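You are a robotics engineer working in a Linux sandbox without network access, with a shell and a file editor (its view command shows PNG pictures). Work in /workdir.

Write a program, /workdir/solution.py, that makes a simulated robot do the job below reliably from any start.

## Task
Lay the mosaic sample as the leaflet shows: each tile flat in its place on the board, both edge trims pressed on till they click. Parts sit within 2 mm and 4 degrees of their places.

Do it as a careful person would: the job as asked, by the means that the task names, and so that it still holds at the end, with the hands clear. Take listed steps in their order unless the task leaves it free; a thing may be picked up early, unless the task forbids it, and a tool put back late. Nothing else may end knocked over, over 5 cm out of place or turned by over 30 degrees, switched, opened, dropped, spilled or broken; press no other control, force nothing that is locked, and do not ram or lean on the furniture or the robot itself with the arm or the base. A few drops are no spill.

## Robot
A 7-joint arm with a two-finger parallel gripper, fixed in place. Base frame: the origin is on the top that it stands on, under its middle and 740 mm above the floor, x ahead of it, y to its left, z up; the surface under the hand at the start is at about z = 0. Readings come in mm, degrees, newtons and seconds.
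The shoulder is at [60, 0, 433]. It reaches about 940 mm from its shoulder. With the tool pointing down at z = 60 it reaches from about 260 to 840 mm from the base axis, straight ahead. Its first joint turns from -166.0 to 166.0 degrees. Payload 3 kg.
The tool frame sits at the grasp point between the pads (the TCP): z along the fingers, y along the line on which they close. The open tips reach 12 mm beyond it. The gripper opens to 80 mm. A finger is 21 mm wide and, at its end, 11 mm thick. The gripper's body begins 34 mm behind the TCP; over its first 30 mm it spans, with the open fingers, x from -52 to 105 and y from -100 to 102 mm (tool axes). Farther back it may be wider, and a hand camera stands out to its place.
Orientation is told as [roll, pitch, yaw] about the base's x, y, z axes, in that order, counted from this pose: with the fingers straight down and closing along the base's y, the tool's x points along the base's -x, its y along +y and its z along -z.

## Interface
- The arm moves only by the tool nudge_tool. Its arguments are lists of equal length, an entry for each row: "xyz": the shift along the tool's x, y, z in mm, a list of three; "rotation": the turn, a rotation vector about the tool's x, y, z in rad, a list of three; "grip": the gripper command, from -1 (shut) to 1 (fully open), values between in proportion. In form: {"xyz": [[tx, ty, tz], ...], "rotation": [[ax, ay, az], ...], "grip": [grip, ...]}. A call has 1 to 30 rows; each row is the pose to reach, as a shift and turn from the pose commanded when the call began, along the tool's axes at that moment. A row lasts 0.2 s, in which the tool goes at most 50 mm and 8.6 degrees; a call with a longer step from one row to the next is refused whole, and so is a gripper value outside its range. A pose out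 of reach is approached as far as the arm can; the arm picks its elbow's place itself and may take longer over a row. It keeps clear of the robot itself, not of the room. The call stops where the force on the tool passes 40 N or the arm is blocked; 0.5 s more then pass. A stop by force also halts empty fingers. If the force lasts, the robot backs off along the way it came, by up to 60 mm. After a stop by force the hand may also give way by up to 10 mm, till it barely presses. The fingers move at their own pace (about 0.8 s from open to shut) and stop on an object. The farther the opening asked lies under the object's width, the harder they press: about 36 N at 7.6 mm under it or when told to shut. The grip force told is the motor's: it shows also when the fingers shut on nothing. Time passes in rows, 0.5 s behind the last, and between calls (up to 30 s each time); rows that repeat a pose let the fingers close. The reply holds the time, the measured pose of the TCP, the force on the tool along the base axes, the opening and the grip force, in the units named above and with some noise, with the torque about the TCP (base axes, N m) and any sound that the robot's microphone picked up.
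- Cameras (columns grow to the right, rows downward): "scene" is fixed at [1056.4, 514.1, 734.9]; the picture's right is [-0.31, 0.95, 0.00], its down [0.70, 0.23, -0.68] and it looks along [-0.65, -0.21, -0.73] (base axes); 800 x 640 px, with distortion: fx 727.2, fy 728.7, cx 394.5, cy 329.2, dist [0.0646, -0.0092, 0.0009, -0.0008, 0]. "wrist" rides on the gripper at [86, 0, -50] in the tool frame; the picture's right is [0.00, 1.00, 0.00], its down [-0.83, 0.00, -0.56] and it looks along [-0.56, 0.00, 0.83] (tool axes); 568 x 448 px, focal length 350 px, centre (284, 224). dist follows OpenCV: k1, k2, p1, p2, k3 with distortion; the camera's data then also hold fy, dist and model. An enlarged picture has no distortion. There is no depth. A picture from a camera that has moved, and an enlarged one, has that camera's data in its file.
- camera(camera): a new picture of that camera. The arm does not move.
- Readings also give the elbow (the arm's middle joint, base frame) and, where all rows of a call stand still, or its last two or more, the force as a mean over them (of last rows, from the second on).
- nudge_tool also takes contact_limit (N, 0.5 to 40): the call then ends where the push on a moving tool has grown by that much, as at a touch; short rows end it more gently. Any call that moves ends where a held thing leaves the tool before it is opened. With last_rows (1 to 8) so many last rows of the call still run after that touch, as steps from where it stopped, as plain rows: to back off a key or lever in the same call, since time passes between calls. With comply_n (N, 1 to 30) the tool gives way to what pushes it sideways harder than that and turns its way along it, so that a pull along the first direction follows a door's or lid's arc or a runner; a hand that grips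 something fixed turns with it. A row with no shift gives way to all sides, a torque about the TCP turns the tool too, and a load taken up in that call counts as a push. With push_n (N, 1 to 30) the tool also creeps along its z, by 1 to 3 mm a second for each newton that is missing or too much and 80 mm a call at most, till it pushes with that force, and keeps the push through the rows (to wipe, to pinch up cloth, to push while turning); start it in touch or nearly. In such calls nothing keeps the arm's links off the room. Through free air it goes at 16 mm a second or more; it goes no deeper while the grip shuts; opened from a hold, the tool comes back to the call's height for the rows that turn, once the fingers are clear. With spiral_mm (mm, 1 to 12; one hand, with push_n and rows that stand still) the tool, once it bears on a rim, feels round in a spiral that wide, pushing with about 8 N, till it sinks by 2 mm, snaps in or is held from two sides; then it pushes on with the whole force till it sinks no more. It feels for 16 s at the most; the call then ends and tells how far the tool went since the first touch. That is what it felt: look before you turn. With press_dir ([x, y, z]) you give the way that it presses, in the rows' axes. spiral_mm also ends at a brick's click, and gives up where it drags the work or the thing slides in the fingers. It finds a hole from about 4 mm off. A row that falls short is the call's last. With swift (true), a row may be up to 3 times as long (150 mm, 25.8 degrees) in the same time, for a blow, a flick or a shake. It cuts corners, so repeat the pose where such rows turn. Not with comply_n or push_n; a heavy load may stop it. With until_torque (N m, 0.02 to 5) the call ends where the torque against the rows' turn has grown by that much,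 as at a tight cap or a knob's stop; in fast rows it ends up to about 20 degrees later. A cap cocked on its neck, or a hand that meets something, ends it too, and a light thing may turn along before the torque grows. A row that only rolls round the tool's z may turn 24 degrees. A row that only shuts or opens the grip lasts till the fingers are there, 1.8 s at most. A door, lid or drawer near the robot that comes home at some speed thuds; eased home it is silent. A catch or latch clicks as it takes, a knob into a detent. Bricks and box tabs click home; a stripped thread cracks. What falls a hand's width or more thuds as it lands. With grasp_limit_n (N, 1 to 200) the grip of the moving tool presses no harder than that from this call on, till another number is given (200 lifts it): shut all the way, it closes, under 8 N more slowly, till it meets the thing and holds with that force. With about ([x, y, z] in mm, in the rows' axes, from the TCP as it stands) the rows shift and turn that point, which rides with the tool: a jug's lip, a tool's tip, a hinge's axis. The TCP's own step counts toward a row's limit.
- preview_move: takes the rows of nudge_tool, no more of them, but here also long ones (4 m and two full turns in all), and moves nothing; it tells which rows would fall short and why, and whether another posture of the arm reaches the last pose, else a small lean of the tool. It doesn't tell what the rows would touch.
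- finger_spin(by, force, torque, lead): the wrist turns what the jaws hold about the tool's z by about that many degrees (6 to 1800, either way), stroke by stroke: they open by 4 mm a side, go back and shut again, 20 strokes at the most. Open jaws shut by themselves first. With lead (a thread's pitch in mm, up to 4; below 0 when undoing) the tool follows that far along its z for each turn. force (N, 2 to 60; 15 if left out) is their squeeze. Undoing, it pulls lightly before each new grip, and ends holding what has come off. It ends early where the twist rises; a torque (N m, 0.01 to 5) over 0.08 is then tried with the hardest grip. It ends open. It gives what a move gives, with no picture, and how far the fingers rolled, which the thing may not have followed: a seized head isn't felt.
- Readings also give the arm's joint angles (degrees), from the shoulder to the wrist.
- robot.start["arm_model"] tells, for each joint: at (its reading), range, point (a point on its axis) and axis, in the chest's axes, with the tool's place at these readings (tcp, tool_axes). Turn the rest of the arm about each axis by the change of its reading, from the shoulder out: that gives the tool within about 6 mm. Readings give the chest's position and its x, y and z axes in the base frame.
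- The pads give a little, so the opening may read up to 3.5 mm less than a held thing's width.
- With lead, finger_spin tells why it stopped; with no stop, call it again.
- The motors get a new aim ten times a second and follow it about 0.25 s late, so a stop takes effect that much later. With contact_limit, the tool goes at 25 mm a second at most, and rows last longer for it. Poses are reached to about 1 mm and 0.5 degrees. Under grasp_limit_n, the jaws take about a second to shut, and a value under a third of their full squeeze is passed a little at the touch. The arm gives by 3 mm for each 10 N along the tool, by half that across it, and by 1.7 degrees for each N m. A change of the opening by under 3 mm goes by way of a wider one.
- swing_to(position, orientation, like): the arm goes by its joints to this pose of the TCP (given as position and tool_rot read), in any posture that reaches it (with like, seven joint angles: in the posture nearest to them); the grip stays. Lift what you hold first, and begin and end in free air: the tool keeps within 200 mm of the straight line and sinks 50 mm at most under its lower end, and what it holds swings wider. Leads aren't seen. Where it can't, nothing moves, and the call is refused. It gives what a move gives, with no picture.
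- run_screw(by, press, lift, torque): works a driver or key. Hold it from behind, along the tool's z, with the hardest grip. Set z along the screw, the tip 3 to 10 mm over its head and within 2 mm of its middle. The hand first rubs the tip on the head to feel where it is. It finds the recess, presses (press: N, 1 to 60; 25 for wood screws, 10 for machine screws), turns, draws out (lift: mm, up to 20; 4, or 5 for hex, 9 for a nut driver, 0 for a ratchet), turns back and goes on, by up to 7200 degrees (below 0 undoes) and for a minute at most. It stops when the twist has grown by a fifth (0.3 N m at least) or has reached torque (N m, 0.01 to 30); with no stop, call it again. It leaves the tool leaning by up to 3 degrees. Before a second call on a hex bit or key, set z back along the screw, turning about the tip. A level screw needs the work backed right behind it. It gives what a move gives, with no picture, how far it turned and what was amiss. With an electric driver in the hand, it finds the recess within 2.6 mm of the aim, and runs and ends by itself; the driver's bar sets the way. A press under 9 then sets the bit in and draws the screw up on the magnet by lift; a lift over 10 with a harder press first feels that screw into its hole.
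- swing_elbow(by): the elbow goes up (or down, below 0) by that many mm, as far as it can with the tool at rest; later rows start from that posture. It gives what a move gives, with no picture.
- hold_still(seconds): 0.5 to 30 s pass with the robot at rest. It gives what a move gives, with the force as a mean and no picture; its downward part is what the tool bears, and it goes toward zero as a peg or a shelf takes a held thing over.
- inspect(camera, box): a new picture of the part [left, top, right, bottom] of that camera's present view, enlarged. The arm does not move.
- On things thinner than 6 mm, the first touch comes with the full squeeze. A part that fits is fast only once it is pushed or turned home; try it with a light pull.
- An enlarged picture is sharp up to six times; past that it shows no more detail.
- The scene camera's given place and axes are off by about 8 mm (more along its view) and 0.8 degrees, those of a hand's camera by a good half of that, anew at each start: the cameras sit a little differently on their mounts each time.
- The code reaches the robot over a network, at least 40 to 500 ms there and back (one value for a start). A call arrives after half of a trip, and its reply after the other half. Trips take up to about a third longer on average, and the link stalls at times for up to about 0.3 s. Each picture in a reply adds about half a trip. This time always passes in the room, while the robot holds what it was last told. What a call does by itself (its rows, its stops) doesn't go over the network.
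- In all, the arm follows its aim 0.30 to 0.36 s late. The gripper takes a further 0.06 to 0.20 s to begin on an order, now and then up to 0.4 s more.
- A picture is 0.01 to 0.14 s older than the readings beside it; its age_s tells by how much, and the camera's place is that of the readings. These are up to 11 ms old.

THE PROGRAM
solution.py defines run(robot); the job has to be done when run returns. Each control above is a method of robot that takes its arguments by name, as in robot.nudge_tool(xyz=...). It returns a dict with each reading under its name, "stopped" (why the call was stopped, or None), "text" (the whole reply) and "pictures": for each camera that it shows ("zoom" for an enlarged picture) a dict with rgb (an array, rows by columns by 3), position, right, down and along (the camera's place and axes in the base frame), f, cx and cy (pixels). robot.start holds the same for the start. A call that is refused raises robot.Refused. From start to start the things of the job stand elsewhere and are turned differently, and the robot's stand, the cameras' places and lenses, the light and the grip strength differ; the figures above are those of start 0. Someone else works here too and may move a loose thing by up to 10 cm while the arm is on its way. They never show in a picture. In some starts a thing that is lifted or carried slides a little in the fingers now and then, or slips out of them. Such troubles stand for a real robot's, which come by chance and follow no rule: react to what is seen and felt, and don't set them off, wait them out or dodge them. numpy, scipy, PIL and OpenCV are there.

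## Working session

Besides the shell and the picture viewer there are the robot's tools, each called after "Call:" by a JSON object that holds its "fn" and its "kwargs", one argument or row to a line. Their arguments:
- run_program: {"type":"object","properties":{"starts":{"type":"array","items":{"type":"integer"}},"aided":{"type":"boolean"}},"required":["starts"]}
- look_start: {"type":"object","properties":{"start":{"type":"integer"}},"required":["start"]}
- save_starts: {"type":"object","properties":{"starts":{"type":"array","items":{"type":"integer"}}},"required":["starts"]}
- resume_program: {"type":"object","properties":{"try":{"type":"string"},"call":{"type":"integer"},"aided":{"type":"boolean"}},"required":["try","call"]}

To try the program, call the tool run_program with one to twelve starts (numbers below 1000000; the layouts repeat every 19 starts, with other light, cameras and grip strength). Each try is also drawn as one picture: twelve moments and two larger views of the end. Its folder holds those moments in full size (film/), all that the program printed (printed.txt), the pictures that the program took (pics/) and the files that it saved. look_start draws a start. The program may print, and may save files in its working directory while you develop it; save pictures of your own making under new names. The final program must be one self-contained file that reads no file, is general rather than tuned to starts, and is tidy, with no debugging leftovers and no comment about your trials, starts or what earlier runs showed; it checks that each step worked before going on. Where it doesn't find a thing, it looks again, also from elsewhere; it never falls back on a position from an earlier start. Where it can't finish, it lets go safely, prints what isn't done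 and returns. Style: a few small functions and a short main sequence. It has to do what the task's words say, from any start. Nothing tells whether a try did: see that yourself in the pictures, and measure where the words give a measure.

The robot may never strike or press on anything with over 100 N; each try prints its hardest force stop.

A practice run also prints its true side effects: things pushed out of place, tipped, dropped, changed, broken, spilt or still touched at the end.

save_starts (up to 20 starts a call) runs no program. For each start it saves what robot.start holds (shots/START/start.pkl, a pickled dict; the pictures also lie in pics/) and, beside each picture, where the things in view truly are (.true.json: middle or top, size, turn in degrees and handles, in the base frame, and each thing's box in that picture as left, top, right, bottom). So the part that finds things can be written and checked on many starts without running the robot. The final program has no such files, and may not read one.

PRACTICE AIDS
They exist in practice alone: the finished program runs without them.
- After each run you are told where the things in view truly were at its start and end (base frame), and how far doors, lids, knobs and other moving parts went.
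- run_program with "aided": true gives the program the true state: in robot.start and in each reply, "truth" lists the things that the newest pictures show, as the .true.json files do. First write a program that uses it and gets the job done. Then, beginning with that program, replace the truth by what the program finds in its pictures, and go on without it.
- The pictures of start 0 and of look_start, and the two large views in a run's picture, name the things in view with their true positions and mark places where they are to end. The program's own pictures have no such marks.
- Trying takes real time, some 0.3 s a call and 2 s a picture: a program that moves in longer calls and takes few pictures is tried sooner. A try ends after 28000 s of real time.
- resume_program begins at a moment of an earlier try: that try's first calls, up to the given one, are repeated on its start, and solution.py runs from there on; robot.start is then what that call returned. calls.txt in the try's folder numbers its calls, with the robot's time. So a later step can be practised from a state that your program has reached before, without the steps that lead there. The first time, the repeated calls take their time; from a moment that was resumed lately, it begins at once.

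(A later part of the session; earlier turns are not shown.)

Call:
{"fn": "run_program", "kwargs": {
  "starts": [80,94,84,93,79,92,76,82],
  "aided": true
}}

```text
start 80: the program ran to its end; ended at 1275 s after 932 calls; force stops 0; side effects: none; picture: runs/037_start80/film.png
truly, at the start (base frame, mm): sample board middle [518.0, -291.0, 11.0], turned -101.0 degrees; large mosaic tile middle [786.0, -361.0, 5.0], turned -7.0 degrees; long mosaic tile middle [104.0, -240.0, 5.0], turned 106.0 degrees; small mosaic tile middle [639.0, -165.0, 5.0], turned 90.0 degrees; long mosaic tile middle [301.0, -377.0, 5.0], turned 19.0 degrees; long mosaic tile middle [702.0, -239.0, 5.0], turned 29.0 degrees; large mosaic tile middle [350.0, -250.0, 5.0], turned -117.0 degrees; long mosaic tile middle [228.0, -215.0, 5.0], turned 4.0 degrees; small mosaic tile middle [175.0, -170.0, 5.0], turned 125.0 degrees; small mosaic tile middle [702.0, -178.0, 5.0], turned -33.0 degrees; long mosaic tile middle [778.0, -194.0, 5.0], turned 152.0 degrees; edge trim middle [630.0, -97.0, 6.0], turned -158.0 degrees; edge trim middle [430.0, -102.0, 6.0], turned -28.0 degrees
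truly, at the end (base frame, mm): sample board middle [518.0, -291.0, 11.0], turned -101.0 degrees; large mosaic tile middle [541.0, -242.0, 21.0], turned -11.0 degrees; long mosaic tile middle [503.0, -234.0, 21.0], turned 80.0 degrees; small mosaic tile middle [547.0, -283.0, 21.0], turned 79.0 degrees; long mosaic tile middle [508.0, -275.0, 21.0], turned -11.0 degrees; long mosaic tile middle [539.0, -321.0, 21.0], turned -101.0 degrees; large mosaic tile middle [501.0, -314.0, 21.0], turned -11.0 degrees; long mosaic tile middle [519.0, -357.0, 21.0], turned 169.0 degrees; small mosaic tile middle [481.0, -350.0, 21.0], turned -100.0 degrees; small mosaic tile middle [527.0, -385.0, 21.0], turned -102.0 degrees; long mosaic tile middle [488.0, -377.0, 21.0], turned 169.0 degrees; edge trim middle [563.0, -312.0, 22.0], turned 79.0 degrees; edge trim middle [469.0, -294.0, 22.0], turned -101.0 degrees; leaflet middle [462.0, 83.0, 133.0], turned -2.0 degrees
All tiles and both trims are laid.
calls 932 pics 123 real 777 cpu 32 mem 214

start 94: the program ran to its end; ended at 1382 s after 787 calls; force stops 0; side effects: none; picture: runs/037_start94/film.png
truly, at the start (base frame, mm): sample board middle [438.0, -35.0, 11.0], turned 0.0 degrees; large mosaic tile middle [644.0, -90.0, 5.0], turned -85.0 degrees; long mosaic tile middle [253.0, -137.0, 5.0], turned 137.0 degrees; small mosaic tile middle [754.0, 137.0, 5.0], turned -41.0 degrees; long mosaic tile middle [275.0, -28.0, 5.0], turned -45.0 degrees; long mosaic tile middle [499.0, -149.0, 5.0], turned 116.0 degrees; large mosaic tile middle [360.0, 139.0, 5.0], turned 10.0 degrees; long mosaic tile middle [204.0, 23.0, 5.0], turned -61.0 degrees; small mosaic tile middle [157.0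, -47.0, 5.0], turned 38.0 degrees; small mosaic tile middle [742.0, 83.0, 5.0], turned -58.0 degrees; long mosaic tile middle [850.0, 62.0, 5.0], turned -13.0 degrees; edge trim middle [529.0, 69.0, 6.0], turned -3.0 degrees; edge trim middle [507.0, 164.0, 6.0], turned -3.0 degrees
truly, at the end (base frame, mm): sample board middle [438.0, -35.0, 11.0], turned 0.0 degrees; large mosaic tile middle [385.0, -22.0, 21.0], turned -90.0 degrees; long mosaic tile middle [385.0, -61.0, 21.0], turned 180.0 degrees; small mosaic tile middle [424.0, -9.0, 21.0], turned 0.0 degrees; long mosaic tile middle [424.0, -48.0, 21.0], turned -90.0 degrees; long mosaic tile middle [463.0, -9.0, 21.0], turned 180.0 degrees; large mosaic tile middle [463.0, -48.0, 21.0], turned -90.0 degrees; long mosaic tile middle [502.0, -22.0, 21.0], turned -90.0 degrees; small mosaic tile middle [502.0, -61.0, 21.0], turned -180.0 degrees; small mosaic tile middle [528.0, -9.0, 21.0], turned -180.0 degrees; long mosaic tile middle [528.0, -48.0, 21.0], turned -90.0 degrees; edge trim middle [450.0, 13.0, 22.0], turned 0.0 degrees; edge trim middle [450.0, -83.0, 22.0], turned 0.0 degrees; leaflet middle [428.0, 359.0, 133.0], turned 10.0 degrees
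All tiles and both trims are laid.
calls 787 pics 78 real 793 cpu 19 mem 175

start 84: the program ran to its end; ended at 1408 s after 894 calls; force stops 0; side effects: none; picture: runs/037_start84/film.png
truly, at the start (base frame, mm): sample board middle [440.0, 179.0, 11.0], turned 45.0 degrees; large mosaic tile middle [593.0, 319.0, 5.0], turned 132.0 degrees; long mosaic tile middle [176.0, 157.0, 5.0], turned -124.0 degrees; small mosaic tile middle [699.0, 330.0, 5.0], turned 77.0 degrees; long mosaic tile middle [359.0, -4.0, 5.0], turned 131.0 degrees; long mosaic tile middle [487.0, 390.0, 5.0], turned 111.0 degrees; large mosaic tile middle [280.0, 43.0, 5.0], turned 177.0 degrees; long mosaic tile middle [234.0, 217.0, 5.0], turned 117.0 degrees; small mosaic tile middle [285.0, -64.0, 5.0], turned 2.0 degrees; small mosaic tile middle [657.0, 455.0, 5.0], turned 87.0 degrees; long mosaic tile middle [550.0, 566.0, 5.0], turned 39.0 degrees; edge trim middle [392.0, 302.0, 6.0], turned 51.0 degrees; edge trim middle [324.0, 319.0, 6.0], turned 35.0 degrees
truly, at the end (base frame, mm): sample board middle [441.0, 179.0, 11.0], turned 45.0 degrees; large mosaic tile middle [393.0, 151.0, 21.0], turned 135.0 degrees; long mosaic tile middle [421.0, 123.0, 21.0], turned 44.0 degrees; small mosaic tile middle [412.0, 187.0, 21.0], turned 45.0 degrees; long mosaic tile middle [440.0, 160.0, 21.0], turned 135.0 degrees; long mosaic tile middle [440.0, 215.0, 21.0], turned -135.0 degrees; large mosaic tile middle [468.0, 187.0, 21.0], turned 45.0 degrees; long mosaic tile middle [477.0, 234.0, 21.0], turned -45.0 degrees; small mosaic tile middle [504.0, 206.0, 21.0], turned -135.0 degrees; small mosaic tile middle [486.0, 261.0, 21.0], turned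 135.0 degrees; long mosaic tile middle [514.0, 233.0, 21.0], turned -45.0 degrees; edge trim middle [483.0, 154.0, 22.0], turned 45.0 degrees; edge trim middle [415.0, 222.0, 22.0], turned 45.0 degrees; leaflet middle [205.0, 482.0, 133.0], turned 52.0 degrees
All tiles and both trims are laid.
calls 894 pics 87 real 829 cpu 28 mem 177

start 93: the program ran to its end; ended at 1011 s after 668 calls; force stops 0; side effects: none; picture: runs/037_start93/film.png
truly, at the start (base frame, mm): sample board middle [470.0, -247.0, 11.0], turned 4.0 degrees; large mosaic tile middle [761.0, -185.0, 5.0], turned -40.0 degrees; long mosaic tile middle [290.0, -305.0, 5.0], turned 5.0 degrees; small mosaic tile middle [508.0, -16.0, 5.0], turned 177.0 degrees; long mosaic tile middle [158.0, -197.0, 5.0], turned 102.0 degrees; long mosaic tile middle [686.0, -139.0, 5.0], turned -176.0 degrees; large mosaic tile middle [298.0, -212.0, 5.0], turned -13.0 degrees; long mosaic tile middle [176.0, -323.0, 5.0], turned -104.0 degrees; small mosaic tile middle [630.0, -18.0, 5.0], turned 6.0 degrees; small mosaic tile middle [847.0, -128.0, 5.0], turned -50.0 degrees; long mosaic tile middle [699.0, -308.0, 5.0], turned 78.0 degrees; edge trim middle [382.0, -113.0, 6.0], turned -5.0 degrees; edge trim middle [505.0, -66.0, 6.0], turned -2.0 degrees; leaflet middle [580.0, 143.0, 133.0], turned -4.0 degrees
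truly, at the end (base frame, mm): sample board middle [470.0, -247.0, 11.0], turned 4.0 degrees; large mosaic tile middle [416.0, -238.0, 21.0], turned 94.0 degrees; long mosaic tile middle [419.0, -276.0, 21.0], turned 4.0 degrees; small mosaic tile middle [455.0, -223.0, 21.0], turned -176.0 degrees; long mosaic tile middle [458.0, -261.0, 21.0], turned 94.0 degrees; long mosaic tile middle [494.0, -219.0, 21.0], turned -176.0 degrees; large mosaic tile middle [496.0, -258.0, 21.0], turned 4.0 degrees; long mosaic tile middle [533.0, -230.0, 21.0], turned -86.0 degrees; small mosaic tile middle [536.0, -269.0, 21.0], turned -86.0 degrees; small mosaic tile middle [558.0, -216.0, 21.0], turned -176.0 degrees; long mosaic tile middle [561.0, -255.0, 21.0], turned 93.0 degrees; edge trim middle [479.0, -199.0, 22.0], turned -176.0 degrees; edge trim middle [485.0, -294.0, 22.0], turned 4.0 degrees; leaflet middle [580.0, 143.0, 133.0], turned -4.0 degrees
All tiles and both trims are laid.
calls 668 pics 79 real 592 cpu 15 mem 186

start 79: the program ran to its end; ended at 1034 s after 706 calls; force stops 0; side effects: none; picture: runs/037_start79/film.png
truly, at the start (base frame, mm): sample board middle [476.0, 285.0, 11.0], turned 45.0 degrees; large mosaic tile middle [474.0, 528.0, 5.0], turned -2.0 degrees; long mosaic tile middle [389.0, 102.0, 5.0], turned -72.0 degrees; small mosaic tile middle [691.0, 468.0, 5.0], turned 25.0 degrees; long mosaic tile middle [246.0, 86.0, 5.0], turned -175.0 degrees; long mosaic tile middle [555.0, 463.0, 5.0], turned 109.0 degrees; large mosaic tile middle [331.0, 184.0, 5.0], turned 45.0 degrees; long mosaic tile middle [305.0, 14.0, 5.0], turned -172.0 degrees; small mosaic tile middle [196.0, 336.0, 5.0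], turned 58.0 degrees; small mosaic tile middle [675.0, 519.0, 5.0], turned 108.0 degrees; long mosaic tile middle [596.0, 246.0, 5.0], turned 180.0 degrees; edge trim middle [381.0, 345.0, 6.0], turned 31.0 degrees; edge trim middle [346.0, 447.0, 6.0], turned 41.0 degrees; leaflet middle [231.0, 581.0, 133.0], turned 47.0 degrees
truly, at the end (base frame, mm): sample board middle [476.0, 285.0, 11.0], turned 45.0 degrees; large mosaic tile middle [429.0, 257.0, 21.0], turned 45.0 degrees; long mosaic tile middle [457.0, 229.0, 21.0], turned 45.0 degrees; small mosaic tile middle [448.0, 293.0, 21.0], turned 45.0 degrees; long mosaic tile middle [475.0, 266.0, 21.0], turned 135.0 degrees; long mosaic tile middle [475.0, 321.0, 21.0], turned 45.0 degrees; large mosaic tile middle [503.0, 294.0, 21.0], turned -135.0 degrees; long mosaic tile middle [512.0, 339.0, 21.0], turned -45.0 degrees; small mosaic tile middle [539.0, 312.0, 21.0], turned -45.0 degrees; small mosaic tile middle [521.0, 368.0, 21.0], turned -45.0 degrees; long mosaic tile middle [549.0, 340.0, 21.0], turned 135.0 degrees; edge trim middle [450.0, 328.0, 22.0], turned 45.0 degrees; edge trim middle [518.0, 260.0, 22.0], turned 45.0 degrees; leaflet middle [231.0, 581.0, 133.0], turned 47.0 degrees
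All tiles and both trims are laid.
calls 706 pics 79 real 581 cpu 15 mem 199

start 92: the program ran to its end; ended at 1189 s after 822 calls; force stops 0; side effects: none; picture: runs/037_start92/film.png
truly, at the start (base frame, mm): sample board middle [379.0, -21.0, 11.0], turned 179.0 degrees; large mosaic tile middle [485.0, 253.0, 5.0], turned 73.0 degrees; long mosaic tile middle [222.0, -13.0, 5.0], turned -126.0 degrees; small mosaic tile middle [628.0, 233.0, 5.0], turned 124.0 degrees; long mosaic tile middle [179.0, 125.0, 5.0], turned -175.0 degrees; long mosaic tile middle [639.0, 11.0, 5.0], turned 14.0 degrees; large mosaic tile middle [381.0, 212.0, 5.0], turned -33.0 degrees; long mosaic tile middle [247.0, 225.0, 5.0], turned 32.0 degrees; small mosaic tile middle [249.0, 159.0, 5.0], turned 95.0 degrees; small mosaic tile middle [464.0, 172.0, 5.0], turned -131.0 degrees; long mosaic tile middle [574.0, 155.0, 5.0], turned 171.0 degrees; edge trim middle [421.0, 103.0, 6.0], turned 3.0 degrees; edge trim middle [741.0, 50.0, 6.0], turned 119.0 degrees; leaflet middle [378.0, 415.0, 133.0], turned 4.0 degrees
truly, at the end (base frame, mm): sample board middle [379.0, -21.0, 11.0], turned 179.0 degrees; large mosaic tile middle [431.0, -35.0, 21.0], turned -1.0 degrees; long mosaic tile middle [432.0, 4.0, 21.0], turned 179.0 degrees; small mosaic tile middle [393.0, -47.0, 21.0], turned -1.0 degrees; long mosaic tile middle [393.0, -8.0, 21.0], turned 89.0 degrees; long mosaic tile middle [353.0, -47.0, 21.0], turned 178.0 degrees; large mosaic tile middle [355.0, -7.0, 21.0], turned -1.0 degrees; long mosaic tile middle [314.0, -33.0, 21.0], turned 89.0 degrees; small mosaic tile middle [315.0, 6.0, 21.0], turned 90.0 degrees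; small mosaic tile middle [288.0, -45.0, 21.0], turned -1.0 degrees; long mosaic tile middle [289.0, -6.0, 21.0], turned 89.0 degrees; edge trim middle [368.0, 27.0, 22.0], turned -1.0 degrees; edge trim middle [366.0, -69.0, 22.0], turned 179.0 degrees; leaflet middle [378.0, 415.0, 133.0], turned 4.0 degrees
All tiles and both trims are laid.
calls 822 pics 78 real 665 cpu 19 mem 180

start 76: the program ran to its end; ended at 1271 s after 766 calls; force stops 0; side effects: none; picture: runs/037_start76/film.png
truly, at the start (base frame, mm): sample board middle [448.0, 270.0, 11.0], turned -134.0 degrees; large mosaic tile middle [603.0, 480.0, 5.0], turned 135.0 degrees; long mosaic tile middle [624.0, 313.0, 5.0], turned 148.0 degrees; small mosaic tile middle [551.0, 418.0, 5.0], turned -131.0 degrees; long mosaic tile middle [235.0, 47.0, 5.0], turned 155.0 degrees; long mosaic tile middle [654.0, 433.0, 5.0], turned 74.0 degrees; large mosaic tile middle [303.0, 117.0, 5.0], turned -121.0 degrees; long mosaic tile middle [353.0, 30.0, 5.0], turned 173.0 degrees; small mosaic tile middle [434.0, 463.0, 5.0], turned 3.0 degrees; small mosaic tile middle [570.0, 632.0, 5.0], turned 76.0 degrees; long mosaic tile middle [513.0, 480.0, 5.0], turned 37.0 degrees; edge trim middle [407.0, 533.0, 6.0], turned 45.0 degrees; edge trim middle [338.0, 323.0, 6.0], turned 40.0 degrees; leaflet middle [258.0, 592.0, 133.0], turned 41.0 degrees
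truly, at the end (base frame, mm): sample board middle [448.0, 270.0, 11.0], turned -134.0 degrees; large mosaic tile middle [495.0, 299.0, 21.0], turned 46.0 degrees; long mosaic tile middle [467.0, 326.0, 21.0], turned -134.0 degrees; small mosaic tile middle [477.0, 262.0, 21.0], turned -134.0 degrees; long mosaic tile middle [449.0, 290.0, 21.0], turned -44.0 degrees; long mosaic tile middle [450.0, 235.0, 21.0], turned -134.0 degrees; large mosaic tile middle [422.0, 261.0, 21.0], turned -134.0 degrees; long mosaic tile middle [414.0, 215.0, 21.0], turned 136.0 degrees; small mosaic tile middle [385.0, 242.0, 21.0], turned 46.0 degrees; small mosaic tile middle [404.0, 187.0, 21.0], turned 136.0 degrees; long mosaic tile middle [377.0, 215.0, 21.0], turned -44.0 degrees; edge trim middle [475.0, 228.0, 22.0], turned 46.0 degrees; edge trim middle [406.0, 295.0, 22.0], turned 46.0 degrees; leaflet middle [258.0, 592.0, 133.0], turned 41.0 degrees
All tiles and both trims are laid.
calls 765 pics 78 real 751 cpu 16 mem 187

start 82: the program ran to its end; ended at 1017 s after 746 calls; force stops 0; side effects: none; picture: runs/037_start82/film.png
truly, at the start (base frame, mm): sample board middle [512.0, 231.0, 11.0], turned 180.0 degrees; large mosaic tile middle [369.0, 346.0, 5.0], turned -106.0 degrees; long mosaic tile middle [529.0, 81.0, 5.0], turned -61.0 degrees; small mosaic tile middle [242.0, 222.0, 5.0], turned 23.0 degrees; long mosaic tile middle [662.0, 123.0, 5.0], turned 0.0 degrees; long mosaic tile middle [229.0, 26.0, 5.0], turned 125.0 degrees; large mosaic tile middle [770.0, 213.0, 5.0], turned 116.0 degrees; long mosaic tile middle [596.0, 11.0, 5.0], turned 5.0 degrees; small mosaic tile middle [601.0, 128.0, 5.0], turned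 -30.0 degrees; small mosaic tile middle [301.0, 244.0, 5.0], turned -72.0 degrees; long mosaic tile middle [234.0, 152.0, 5.0], turned 96.0 degrees; edge trim middle [171.0, 173.0, 6.0], turned 89.0 degrees; edge trim middle [383.0, 70.0, 6.0], turned -46.0 degrees; leaflet middle [475.0, -141.0, 133.0], turned -175.0 degrees
truly, at the end (base frame, mm): sample board middle [512.0, 231.0, 11.0], turned 180.0 degrees; large mosaic tile middle [565.0, 217.0, 21.0], turned -90.0 degrees; long mosaic tile middle [565.0, 257.0, 21.0], turned 0.0 degrees; small mosaic tile middle [525.0, 205.0, 21.0], turned 0.0 degrees; long mosaic tile middle [526.0, 244.0, 21.0], turned 89.0 degrees; long mosaic tile middle [486.0, 205.0, 21.0], turned 180.0 degrees; large mosaic tile middle [487.0, 244.0, 21.0], turned 90.0 degrees; long mosaic tile middle [447.0, 218.0, 21.0], turned -90.0 degrees; small mosaic tile middle [448.0, 258.0, 21.0], turned 89.0 degrees; small mosaic tile middle [422.0, 205.0, 21.0], turned -90.0 degrees; long mosaic tile middle [422.0, 245.0, 21.0], turned 89.0 degrees; edge trim middle [500.0, 279.0, 22.0], turned 0.0 degrees; edge trim middle [499.0, 183.0, 22.0], turned 0.0 degrees; leaflet middle [475.0, -141.0, 133.0], turned -175.0 degrees
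All tiles and both trims are laid.
calls 745 pics 76 real 605 cpu 17 mem 179
```

```bash
cd /workdir/dev; ls; ls src; wc -l src/*; ls ../runs | tail -20; cp -r src src_v6
```

```text
all.py
an.sh
build.py
cl.py
col.py
ds.py
ds2.py
e1.py
e2.py
e3.py
e4.py
e5.py
e6.py
e7.py
e8.py
ed.py
elb.py
ev.pkl
ev.py
ev2.py
exp1.py
g4.py
g5.py
g6.py
geo.py
geo2.py
geo3.py
k2.py
kin.py
lay.py
lib.py
lib0.py
mv.py
overlay.py
p1.py
p2.py
p3.py
p4.py
p5.py
pics.py
show.py
src
src_v2
src_v3
src_v4
src_v5
t1.py
t10.py
t11.py
t12.py
t13.py
t14.py
t15.py
t16.py
t2.py
t3.py
t4.py
t5.py
t6.py
t7.py
t8.py
t9.py
tr.sh
trace.lst
x3.npy
x3b.npy
x_off.py
x_only.py
x_thr.py
10_kit.py
20_geo.py
30_view.py
40_pattern.py
50_edges.py
55_outline.py
60_parts.py
70_arm.py
80_bench.py
85_look.py
90_job.py
   45 src/10_kit.py
   59 src/20_geo.py
   50 src/30_view.py
   60 src/40_pattern.py
  106 src/50_edges.py
   41 src/55_outline.py
  139 src/60_parts.py
  177 src/70_arm.py
  243 src/80_bench.py
  225 src/85_look.py
  450 src/90_job.py
 1595 total
035_start80
035_start84
035_start85
035_start86
035_start88
035_start89
035_start91
035_start93
035_start94
036_start78
036_start79
036_start93
037_start76
037_start79
037_start80
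037_start82
037_start84
037_start92
037_start93
037_start94
```

```bash
cd /workdir/dev; cat src/10_kit.py src/20_geo.py src/30_view.py src/40_pattern.py
```

```text
"""Lay the mosaic sample: ten tiles into their pockets, then both edge trims onto their studs.

Lengths are in mm and angles in degrees. A frame is a 4 x 4 matrix. The hand's frame sits at the
grasp point with z up, y along the closing line and x pointing away from the hand camera.
"""
import copy
import itertools
from dataclasses import dataclass

import cv2
import numpy as np
from scipy.ndimage import gaussian_filter1d, map_coordinates
from scipy.optimize import least_squares, linear_sum_assignment, minimize
from scipy.spatial.transform import Rotation

# ---------------------------------------------------------------- the kit

LARGE, LONG, SMALL, TRIM = (49, 49, 10), (49, 23, 10), (23, 23, 10), (184, 14, 11)
TILES = [LARGE, LONG, SMALL]
NAMES = {LARGE: "large tile", LONG: "long tile", SMALL: "small tile", TRIM: "edge trim"}

# The leaflet's steps in their order: colour, size and (x, y, yaw) from the middle of the grid.
STEPS = [
    ("white", LONG, (-65, -26, 0)), ("blue", LARGE, (-65, 13, 0)),
    ("teal", LONG, (-26, -13, 90)), ("black", SMALL, (-26, 26, 0)),
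    ("white", LARGE, (13, -13, 0)), ("grey", LONG, (13, 26, 0)),
    ("blue", SMALL, (52, -26, 0)), ("black", LONG, (52, 13, 90)),
    ("blue", LONG, (78, -13, 90)), ("teal", SMALL, (78, 26, 0)),
    ("gold", TRIM, (0, -47.5, 0)), ("gold", TRIM, (0, 47.5, 0)),
]

# How the tiles look against the wood of the table, in the terms of colour_of().
COLOURS = {"blue": (-0.22, -0.58, 0.35), "teal": (0.04, -0.79, 0.03), "white": (0.75, -0.37, -1.08),
           "grey": (0.07, -0.43, -0.85), "black": (-1.3, -0.47, -0.73)}

BOARD_TOP = 16.0
BOARD_SIZE, BOARD_MIDDLE = (228, 124, BOARD_TOP), np.array([-12, 0.65, BOARD_TOP])
LABEL = ((-121, -54), (-101, 54))
RIBS = [((-91, -39), (91, -39)), ((-91, 39), (91, 39)), ((-91, -13), (-39, -13)),
        ((-39, 13), (39, 13)), ((39, -13), (65, -13)), ((65, 13), (91, 13))]
RIBS += [((x, -39), (x, 39)) for x in (-91, -39, -13, 39, 65, 91)]
GRID_SIZE, STUD_SIZE, STUD_X, STUD_Y = (184, 80, 4.2), (7, 7, 6), 65, 47.5

# The leaflet's frame sits in the middle of its lower edge, with y pointing behind it.
SHEET_WIDTH, SHEET_LENGTH, SHEET_LEAN, LEAFLET_DEPTH = 420, 297, 28, 193


# ---------------------------------------------------------------- geometry

def frames(rows):
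    """Many frames at once, from rows of x, y, z, yaw, lean and roll."""
    out = np.tile(np.eye(4), (len(rows), 1, 1))
    out[:, :3, :3] = Rotation.from_euler("ZYX", rows[:, 3:], degrees=True).as_matrix()
    out[:, :3, 3] = rows[:, :3]
    return out


def frame(x=0.0, y=0.0, z=0.0, yaw=0.0, lean=0.0, roll=0.0):
    return frames(np.array([[x, y, z, yaw, lean, roll]]))[0]


def unframe(pose):
    """The x, y, z, yaw, lean and roll of a frame."""
    return np.r_[pose[:3, 3], Rotation.from_matrix(pose[:3, :3]).as_euler("ZYX", degrees=True)]


def apply(pose, points):
    return np.asarray(points, float) @ pose[:3, :3].T + pose[:3, 3]


def inverse(pose):
    return np.linalg.inv(pose)


def wrap(angle, period=360):
    return (angle + period / 2) % period - period / 2


def lattice(low, high, step=1e9):
    """Points that fill a box, at most a step apart; by default only its corners."""
    axes = [np.linspace(a, b, int(np.ceil((b - a) / step)) + 1) for a, b in zip(low, high)]
    return np.stack(np.meshgrid(*axes, indexing="ij"), -1).reshape(-1, len(axes))


def bounds(size, margin=0.0):
    """The box of a part in its own frame, which sits in the middle of its top face."""
    x, y, z = size
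    return np.array([-x / 2, -y / 2, -z]) - margin, np.array([x / 2, y / 2, 0]) + margin


def box_distance(points, low, high):
    outside = np.maximum(np.subtract(low, points), np.subtract(points, high))
    return np.linalg.norm(outside.clip(0), axis=-1) + outside.max(-1).clip(max=0)


def on_sheet(points):
    """Points given along and up the leaflet's face, in the leaflet's frame."""
    along, up = np.asarray(points, float).T
    lean = np.radians(SHEET_LEAN)
    return np.c_[along, up * np.sin(lean), 2 + up * np.cos(lean)]


def ramp(value, zero, one):
    return np.clip((value - zero) / (one - zero), 0, 1)


# ---------------------------------------------------------------- pictures

def camera_frame(picture):
    out = np.eye(4)
    axes = np.array([picture["right"], picture["down"], picture["along"]], float).T
    out[:3, :3] = Rotation.from_matrix(axes).as_matrix()
    out[:3, 3] = picture["position"]
    return out


class View:
    """An undistorted picture, its camera's frame and a mask of the pixels worth looking at."""

    def __init__(self, picture, camera):
        self.rgb = np.ascontiguousarray(picture["rgb"], np.float32)
        self.focal, self.centre = picture["f"], np.array([picture["cx"], picture["cy"]]) - 0.5
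        self.camera = camera
        self.clear = np.zeros(self.rgb.shape[:2], np.float32)
        self.clear[3:-3, 3:-3] = 1

    def project(self, points, camera=None):
        local = apply(inverse(self.camera if camera is None else camera), points)
        return local[..., :2] / local[..., 2:].clip(1) * self.focal + self.centre

    def point_at(self, pixel, height):
        ray = self.camera[:3, :3] @ np.r_[(pixel - self.centre) / self.focal, 1]
        return self.camera[:3, 3] + ray * (height - self.camera[2, 3]) / min(ray[2], -1e-3)

    def hide(self, points, mask=None):
        """Strike the outline of a convex body from the mask."""
        points = points[apply(inverse(self.camera), points)[:, 2] > 8]
        if len(points) > 2:
            outline = cv2.convexHull(self.project(points).round().astype(np.int32))
            cv2.fillConvexPoly(self.clear if mask is None else mask, outline, 0)


def sample(image, pixels):
    """The image's values at an array of pixels; zero outside it."""
    flat = np.asarray(pixels, np.float32).reshape(-1, 2)
    rows = np.r_[flat, np.zeros((-len(flat) % 1024, 2), np.float32)].reshape(-1, 1024, 2)
    values = cv2.remap(image, rows, None, cv2.INTER_LINEAR).reshape(-1, *image.shape[2:])
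    return values[:len(flat)].reshape(*np.shape(pixels)[:-1], *image.shape[2:])


def tints(rgb):
    """Log brightness, and how much redder and bluer than green the pixels are."""
    red, green, blue = np.moveaxis(np.log(rgb + 8), -1, 0)
    return np.stack([green, red - green, blue - green], -1)


# ---------------------------------------------------------------- finding the board and the leaflet

WOOD, PAPER, DARK = (0, 0.14, -0.28), (0.3, 0, -0.03), (-0.55, -0.03, -0.1)
ORANGE, BLUE = (-0.2, 0.5, -0.75), (-0.45, -0.55, 0.35)


def make_pattern(patches, anchors, step, place=np.array):
    """Points with the tints expected there, and the middles of the orange patches among them."""
    groups = [(place(lattice(low, high, step)), tint) for low, high, tint in patches]
    return (np.concatenate([points for points, _ in groups]),
            np.concatenate([[tint] * len(points) for points, tint in groups]), place(anchors))


BOARD_PATTERN = make_pattern(
    [((-118, -50, 16), (-104, 50, 16), ORANGE), ((-96, -58, 16), (98, -45, 16), DARK),
     ((-96, 45, 16), (98, 58, 16), DARK), ((97, -40, 16), (97, 40, 16), DARK),
     ((-96, -40, 16), (-96, 40, 16), DARK), ((-143, -60, 6), (-143, 60, 6), WOOD),
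     ((119, -60, 6), (119, 60, 6), WOOD), ((-120, -79, 6), (100, -79, 6), WOOD),
     ((-120, 79, 6), (100, 79, 6), WOOD)], [(-111, 0, 16)], 8)

LEAFLET_PATTERN = make_pattern(
    [((44, 18), (50, 74), ORANGE), ((62, 45), (81, 64), BLUE), ((146, 29), (152, 48), BLUE),
     ((-154, 55), (-150, 72), ORANGE), ((-135, 63), (-119, 72), BLUE), ((132, 50), (136, 66), DARK),
     ((-170, 213), (-130, 227), DARK), ((120, 110), (200, 170), PAPER), ((-25, 10), (30, 75), PAPER),
     ((174, 10), (202, 85), PAPER), ((-202, 10), (-176, 85), PAPER), ((-200, 4), (200, 4), PAPER),
     ((-200, -14), (200, -14), WOOD)], [(47, 46), (-152, 64)], 10, on_sheet)


def find_pattern(view, pattern):
    """The frame in which a pattern with an orange patch matches the picture, or None."""
    points, expected, anchors = pattern
    tint = tints(cv2.GaussianBlur(view.rgb, (0, 0), 1.2))

    def mismatch(spot):
        pixels = view.project(apply(frame(spot[0], spot[1], 0, spot[2]), points))
        seen = sample(view.clear, pixels) > 0.99
        if seen.mean() < 0.6:
            return 1.0
        found, wanted = sample(tint, pixels[seen]), expected[seen]
        found, wanted = found - found.mean(0), wanted - wanted.mean(0)
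        return 1 - (found * wanted).sum() / (np.linalg.norm(found) * np.linalg.norm(wanted) + 1e-6)

    redness = (tint[..., 1] - np.percentile(tint[..., 1], 75) - 0.12).clip(0) * view.clear
    _, blobs, _, middles = cv2.connectedComponentsWithStats(
        cv2.dilate((redness > 0).astype(np.uint8), np.ones((5, 5), np.uint8)))
    spots = []
    for blob in 1 + np.argsort(-np.bincount(blobs.ravel(), redness.ravel() ** 2)[1:])[:8]:
        for anchor, yaw in itertools.product(anchors, range(0, 360, 4)):
            origin = view.point_at(middles[blob], anchor[2]) - apply(frame(yaw=yaw), anchor)
            spots.append((origin[0], origin[1], yaw))
    fits = [minimize(mismatch, spot, method="Nelder-Mead",
                     options={"initial_simplex": spot + np.eye(4, 3) * (8, 8, 3), "xatol": 0.3})
            for spot in sorted(spots, key=mismatch)[:4]]
    best = min(fits, key=lambda fit: fit.fun, default=None)
    view.dbg = None if best is None else best.fun
    if best is None or best.fun > 0.3:
        return None
    return frame(best.x[0], best.x[1], 0, best.x[2])
```

```bash
cd /workdir/dev; cat src/50_edges.py src/55_outline.py src/60_parts.py
```

```text
# ---------------------------------------------------------------- exact poses from edges

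def loop(corners):
    return [(corners[i - 1], corners[i]) for i in range(len(corners))]


def rectangle(low, high, z):
    """The corners of a level rectangle, anticlockwise."""
    return np.array([(low[0], low[1], z), (high[0], low[1], z), (high[0], high[1], z), (low[0], high[1], z)])


def board_edges(eye):
    """The board's clean edges as seen from a point, each with its brighter side on the left."""
    edges = loop(rectangle(*LABEL, BOARD_TOP))
    edges += [(end + BOARD_MIDDLE, start + BOARD_MIDDLE)
              for start, end in part_edges(BOARD_SIZE, eye - BOARD_MIDDLE, 2.2)]
    for ends in RIBS:
        for start, end in itertools.permutations(np.c_[ends, [BOARD_TOP] * 2]):
            right = np.cross(end - start, (0, 0, 1)) / np.linalg.norm(end - start)
            slope = right @ (start - eye) / (eye[2] - BOARD_TOP)
            if slope > 0.15:
                far_side = right * max(0.38 + 4.17 * slope, 0.95 + 2.5 * slope)
                edges.append((start + far_side, end + far_side))
    return edges


def leaflet_edges(eye):
    return loop(on_sheet(rectangle((-SHEET_WIDTH / 2, 0), (SHEET_WIDTH / 2, SHEET_LENGTH), 0)[:, :2]))


def part_edges(size, eye, rounding=1.0):
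    """The upper edges of a rounded box that stand out against the ground, as seen from a point."""
    low, high = bounds(size, -rounding)
    edges = []
    for start, end in loop(rectangle(low, high, high[2])):
        grazing = np.cross((end - start) / np.linalg.norm(end - start), eye - start)
        if grazing[2] > -rounding:
            offset = rounding * grazing / np.linalg.norm(grazing)
            edges.append((start + offset, end + offset))
    return edges


def match_edges(view, pose, camera, edges, reach, signed, spacing):
    """Points on a model's edges, with the nearby edges of the picture that they belong to."""
    points, ahead = [], []
    for start, end in edges:
        length = np.linalg.norm(end - start)
        for part in np.linspace(2.5, length - 2.5, max(int(length / spacing), 4)) / length:
            points.append(start + part * (end - start))
            ahead.append(points[-1] + (end - start) / length)
    if not points:
        return np.zeros((0, 3)), np.zeros((0, 2)), np.zeros((0, 2)), 0
    points = np.array(points)
    pixels = view.project(apply(pose, points), camera)
    along = view.project(apply(pose, ahead), camera) - pixels
    scale = view.focal / apply(inverse(camera) @ pose, points)[:, 2].clip(20)
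    left = along[:, ::-1] * (1, -1) / (np.linalg.norm(along, axis=1, keepdims=True) + 1e-9)
    offsets = np.linspace(-1.4, 1.4, 57) * reach
    lines = pixels[:, None] + (left * scale[:, None])[:, None] * offsets[:, None]
    seen = sample(view.clear, lines[:, 8:-8]).min(1) > 0.99
    profile = np.mean([sample(view.rgb, lines + k * along[:, None]) for k in (-1, -0.5, 0, 0.5, 1)], 0)
    blur = max(2.0, 0.8 / (np.median(scale) * reach / 20))
    rise = gaussian_filter1d(profile, blur, axis=1, order=1) * blur * 2.5
    strength = np.linalg.norm(rise, axis=2) * (rise.sum(2) > 0 if signed else 1)
    merit = (strength.clip(max=60) + 0.1 * strength) * np.exp(-0.5 * (offsets / reach) ** 2)
    peak = 8 + merit[:, 8:-8].argmax(1)
    rows = np.arange(len(points))
    for _ in range(4):
        peak = (peak + np.argmax([strength[rows, peak + k] for k in (-1, 0, 1)], 0) - 1).clip(1, 55)
    before, top, after = (strength[rows, peak + k] for k in (-1, 0, 1))
    shift = offsets[peak] + ((before - after) / (2 * (before + after - 2 * top) - 1e-6)).clip(-1, 1) * reach / 20
    good = seen & (top > 8)
    found = pixels + left * (scale * shift)[:, None]
    return points[good], found[good], (left / scale[:, None])[good], seen.sum()


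def fit_edges(looks, place, spread, reaches, signed=False, spacing=4):
    """Fit small changes to (view, edges) pairs; place(changes, view) gives the model's and camera's frames.

    Returns the changes, their standard errors and the share of the visible edge points that fit.
    """
    def misses(changes):
        out = []
        for (view, _), (points, found, across, _) in zip(looks, matches):
            pose, camera = place(changes, view)
            out.append(((view.project(apply(pose, points), camera) - found) * across).sum(1))
        return np.concatenate(out)

    def cost(changes):
        miss = misses(changes) / noise
        return np.r_[np.sign(miss) * np.sqrt(np.log1p(miss ** 2)), changes / spread]

    changes = np.zeros(len(spread))
    for reach in reaches:
        noise, matches = reach / 4, []
        for view, edges in looks:
            pose, camera = place(changes, view)
            eye = apply(inverse(pose), camera[:3, 3])
            matches.append(match_edges(view, pose, camera, edges(eye), reach, signed, spacing))
        fit = least_squares(cost, changes, x_scale=spread, max_nfev=12)
        changes = fit.x
    errors = np.sqrt(np.diag(inverse(fit.jac.T @ fit.jac)))
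    fit_edges.dbg = (matches, misses(changes))
    return changes, errors, (abs(misses(changes)) < 2 * noise).sum() / max(sum(m[3] for m in matches), 1)


# ---------------------------------------------------------------- searching for a part's outline

def edge_field(view, blur):
    """The sharp edges of a view as vectors at twice the angle of their normal, with its mask behind them."""
    shade = cv2.GaussianBlur(np.sqrt(view.rgb + 20), (0, 0), 0.8)
    dx, dy = (cv2.Sobel(shade, -1, *order, scale=1 / 8) for order in ((1, 0), (0, 1)))
    doubled = np.dstack([(dx * dx - dy * dy).sum(2), 2 * (dx * dy).sum(2)])
    slope = np.sqrt(np.linalg.norm(doubled, axis=2)) + 1e-4
    weight = ramp(slope - cv2.medianBlur(np.uint8(np.clip(200 * slope, 0, 255)), 11) / 200, 0.02, 0.2)
    field = cv2.GaussianBlur(np.float32(doubled * (weight / slope ** 2)[..., None]), (0, 0), blur)
    return np.dstack([field * view.clear[..., None], view.clear])


def outline_scores(view, field, size, poses):
    """For each of many poses, how well a part's visible edges lie on those of the picture."""
    low, high = bounds(size, -0.3)
    edges = np.array([loop(rectangle(low, high, z)) for z in (high[2], low[2])]).reshape(8, 2, 3)
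    local = inverse(view.camera) @ poses
    ends = np.einsum("nij,ekj->neki", local[:, :3, :3], edges) + local[:, None, None, :3, 3]
    ends = np.float32(ends[..., :2] / ends[..., 2:].clip(1) * view.focal + view.centre)
    along = ends[:, :, 1] - ends[:, :, 0]
    steps = np.linspace(0.06, 0.94, 10, dtype=np.float32)[:, None]
    cosine, sine, clear = np.moveaxis(sample(field, ends[:, :, :1] + along[:, :, None] * steps).mean(2), -1, 0)
    angle = 2 * np.arctan2(along[..., 0], -along[..., 1])
    fit = cosine * np.cos(angle) + sine * np.sin(angle) + 0.25 * (1 - clear)
    eye = -np.einsum("nji,nj->ni", local[:, :3, :3], local[:, :3, 3])
    facing = np.cross(edges[:4, 1] - edges[:4, 0], eye[:, None] - edges[:4, 0])[..., 2] < 0
    return np.where(facing, (fit[:, :4] + fit[:, 4:]) / 2, fit[:, :4]).mean(1)


def search_pose(looks, size, pose, spread, count):
    """Try ever smaller random changes to a pose on (view, field) pairs. Returns the best, and its score."""
    chance, best = np.random.default_rng(0), pose[None]
    for narrowing in (1, 0.35, 0.15, 0.07, 0.03):
        changes = chance.uniform(-narrowing, narrowing, (count, 6)) * spread
        poses = np.r_[best, best[chance.integers(len(best), size=count)] @ frames(changes)]
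        scores = np.mean([outline_scores(view, field, size, poses) for view, field in looks], 0)
        best = poses[np.argsort(-scores)[:1 + int(narrowing * count / 100)]]
    return best[0], scores.max()


# ---------------------------------------------------------------- finding loose parts

CELL = 1.5


@dataclass
class Sighting:
    size: tuple
    pose: np.ndarray
    colour: np.ndarray
    score: float
    whole: bool


def stencil(size, yaw, sweep, shape=None, at=None):
    """Masks of a part's top face, of its whole outline and of a ring round that, on a grid of cells."""
    corners = apply(frame(yaw=yaw), rectangle(*bounds(size), 0))[:, :2] / CELL
    outline = np.r_[corners, corners + sweep * size[2] / CELL]
    if shape is None:
        at = np.ceil(abs(outline).max(0) + 4).astype(int)
        shape = 2 * at[::-1] + 1
    top, whole = np.zeros((2, *shape), np.uint8)
    for mask, points in ((top, corners), (whole, outline)):
        cv2.fillConvexPoly(mask, cv2.convexHull(((points + at) * 16).astype(np.int32)), 1, shift=4)
    ring = cv2.dilate(whole, np.ones((7, 7), np.uint8)) - whole
    return cv2.erode(top, np.ones((3, 3), np.uint8)), whole, ring


def best_stencil(likeness, sizes, sweep):
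    """The score, size, yaw and cell of the part that explains a patch of a likeness map best."""
    def score(size, yaw):
        top, _, ring = stencil(size, yaw, sweep)
        kernel = np.float32(top / top.sum() - ring / ring.sum())
        _, peak, _, at = cv2.minMaxLoc(cv2.filter2D(likeness, -1, kernel, borderType=cv2.BORDER_CONSTANT))
        return peak, size, yaw, at

    step = 3 if TRIM in sizes else 9
    _, size, yaw, _ = max(score(size, yaw) for size in sizes for yaw in range(0, 90 if size[0] == size[1] else 180, step))
    return max(score(size, yaw + turn * step / 3) for turn in (-1, 0, 1))


def table_tints(view, ground):
    """The picture's tints at a grid of points, less those of the wood around, and where they are known."""
    pixels = view.project(ground)
    clear = sample(view.clear, pixels) > 0.99
    tint = cv2.GaussianBlur(sample(tints(view.rgb), pixels), (0, 0), 0.7)
    if clear.sum() < 400:
        return tint, clear & False
    warmth = tint[..., 1] - tint[..., 2]
    wood = np.median(tint[clear & (warmth >= min(0.12, np.median(warmth[clear])))], 0)
    plain = clear & (abs(tint - wood)[..., 1:] < (0.1, 0.25)).all(-1)
    coarse = np.where(plain[..., None], tint, wood)[::4, ::4]
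    coarse = cv2.medianBlur(np.uint8(np.clip(128 + 200 * (coarse - wood), 0, 255)), 15)
    return tint - wood - (cv2.resize(np.float32(coarse), clear.shape[::-1]) - 128) / 200, clear


def colour_of(bright, red, blue):
    """A tile's brightness and red tint as shares of its contrast with the wood, and that contrast's log."""
    contrast = max(blue - red, 0.1)
    return np.array([np.clip(bright / contrast, -1.3, 1), red / contrast, np.log(contrast)])


def ground_grid(middle, span, height):
    axis = np.arange(-span, span, CELL)
    return np.dstack([*np.meshgrid(middle[0] + axis, middle[1] + axis), np.full((len(axis),) * 2, height)])


def find_tiles(view, middle, span):
    """The tiles that lie flat on the table in a square round a point; they are all bluer than its wood."""
    ground = ground_grid(middle, span, 10.0)
    tint, clear = table_tints(view, ground)
    bright, red, blue = np.moveaxis(tint, -1, 0)
    grain = np.median(abs(blue - red)[clear]) if clear.any() else 0
    level = cv2.dilate(cv2.blur(blue - red, (3, 3)), np.ones((5, 5), np.uint8))
    likeness = ramp((blue - red) / level.clip(np.clip(7 * grain, 0.2, 0.3)), 0.36, 0.64)
    vivid, bluish = red < -0.45, blue + 0.25 * red > 0.17
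    shades = [vivid & bluish, vivid & ~bluish, ~vivid & (bright > -0.4), ~vivid & (bright <= -0.4)]
    solid = cv2.morphologyEx(np.uint8(likeness * clear > 0.5), cv2.MORPH_OPEN, np.ones((3, 3), np.uint8))
    count, blobs, stats, middles = cv2.connectedComponentsWithStats(solid)
    least, found = 210 / CELL ** 2, []
    for blob in range(1, count):
        left, top, width, height, area = stats[blob]
        if not least < area < 9000 / CELL ** 2 or max(width, height) * CELL > 150:
            continue
        crop = np.s_[max(top - 10, 0):top + height + 10, max(left - 10, 0):left + width + 10]
        eye = view.camera[:3, 3] - ground[int(middles[blob][1]), int(middles[blob][0])]
        sweep = eye[:2] / (eye[2] + 10)
        mine = blobs[crop] == blob
        rest = np.float32(np.where(clear[crop], likeness[crop], 0.45))
        while (rest * mine).sum() > least:
            patch = rest * (mine | (blobs[crop] == 0))
            best = best_stencil(patch, TILES, sweep)
            for shade in shades if best[0] < 0.75 else ():
                if least < (patch * shade[crop]).sum() < 0.85 * patch.sum():
                    best = max(best, best_stencil(patch * shade[crop], TILES, sweep))
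            score, size, yaw, at = best
            face, whole, ring = (mask > 0 for mask in stencil(size, yaw, sweep, rest.shape, at))
            if score < 0.6 or clear[crop][face].mean() < 0.6 or clear[crop][ring].mean() < 0.4:
                break
            rest[whole] = 0
            colour = colour_of(*np.median(tint[crop][face & clear[crop]], 0))
            pose = frame(*ground[crop][at[1], at[0]], yaw)
            found.append(Sighting(size, pose, colour, score, clear[crop][ring].mean() > 0.85))
    return found


def find_trims(view, middle, span):
    """The trims on the table, from their straight edges: their brass often mirrors the wood's own colour."""
    field, guesses = edge_field(view, 1.0), []
    segments = cv2.createLineSegmentDetector().detect(np.uint8(view.rgb[..., 2]))[0]
    for segment, height in itertools.product([] if segments is None else segments.reshape(-1, 2, 2), (0, TRIM[2])):
        start, end = (view.point_at(pixel, height)[:2] for pixel in segment)
        spare = TRIM[0] - np.linalg.norm(end - start)
        if (-15 < spare < 140 and abs(start - middle[:2]).max() < span and np.ptp(segment, axis=0).max() > 15
                and sample(view.clear, np.linspace(*segment, 9)).mean() > 0.7):
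            edge = frame(*(start + end) / 2, TRIM[2], np.degrees(np.arctan2(*(end - start)[::-1])))
            poses = edge @ frames(np.array([(x, y, 0, 0, 0, 0) for y in (-7, 7)
                                            for x in np.arange(-spare / 2 - 10, spare / 2 + 10, 1.5)]))
            scores = outline_scores(view, field, TRIM, poses)
            guesses.append((scores.max(), poses[scores.argmax()]))
    found, tint = [], tints(view.rgb)
    for _, guess in sorted(guesses, key=lambda guess: -guess[0])[:14]:
        pose, score = search_pose([(view, field)], TRIM, guess, (4, 3, 0, 2, 0, 0), 200)
        pixels = view.project(apply(pose, lattice((-88, -30, 0), (88, 30, 0), 6)))
        strips, clear = sample(tint, pixels).reshape(-1, 11, 3), sample(view.clear, pixels).reshape(-1, 11) > 0.5
        left, face, right = (np.median(strips[:, band][clear[:, band]], 0) if clear[:, band].any() else None
                             for band in (np.s_[:2], np.s_[5:6], np.s_[9:]))
        sides = [side for side in (left, right) if side is not None]
        if face is not None and sides:
            yellower = np.clip(np.mean(sides, 0)[2] - face[2], -0.3, 0.3)
            unlike = np.linalg.norm((sides[0] - sides[-1]) * (0.4, 1, 1))
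            score += 0.2 + 0.7 * yellower - 0.25 * ramp(unlike, 0.08, 0.25)
            found.append(Sighting(TRIM, pose, None, score, clear[:, 5].mean() > 0.9))
    found.sort(key=lambda seen: -seen.score)
    return [seen for rank, seen in enumerate(found) if not any(
        box_distance(apply(inverse(other.pose) @ seen.pose, lattice((-92, 0, 0), (92, 0, 0), 8)), *bounds(TRIM)).min() < 5
        for other in found[:rank])]
```

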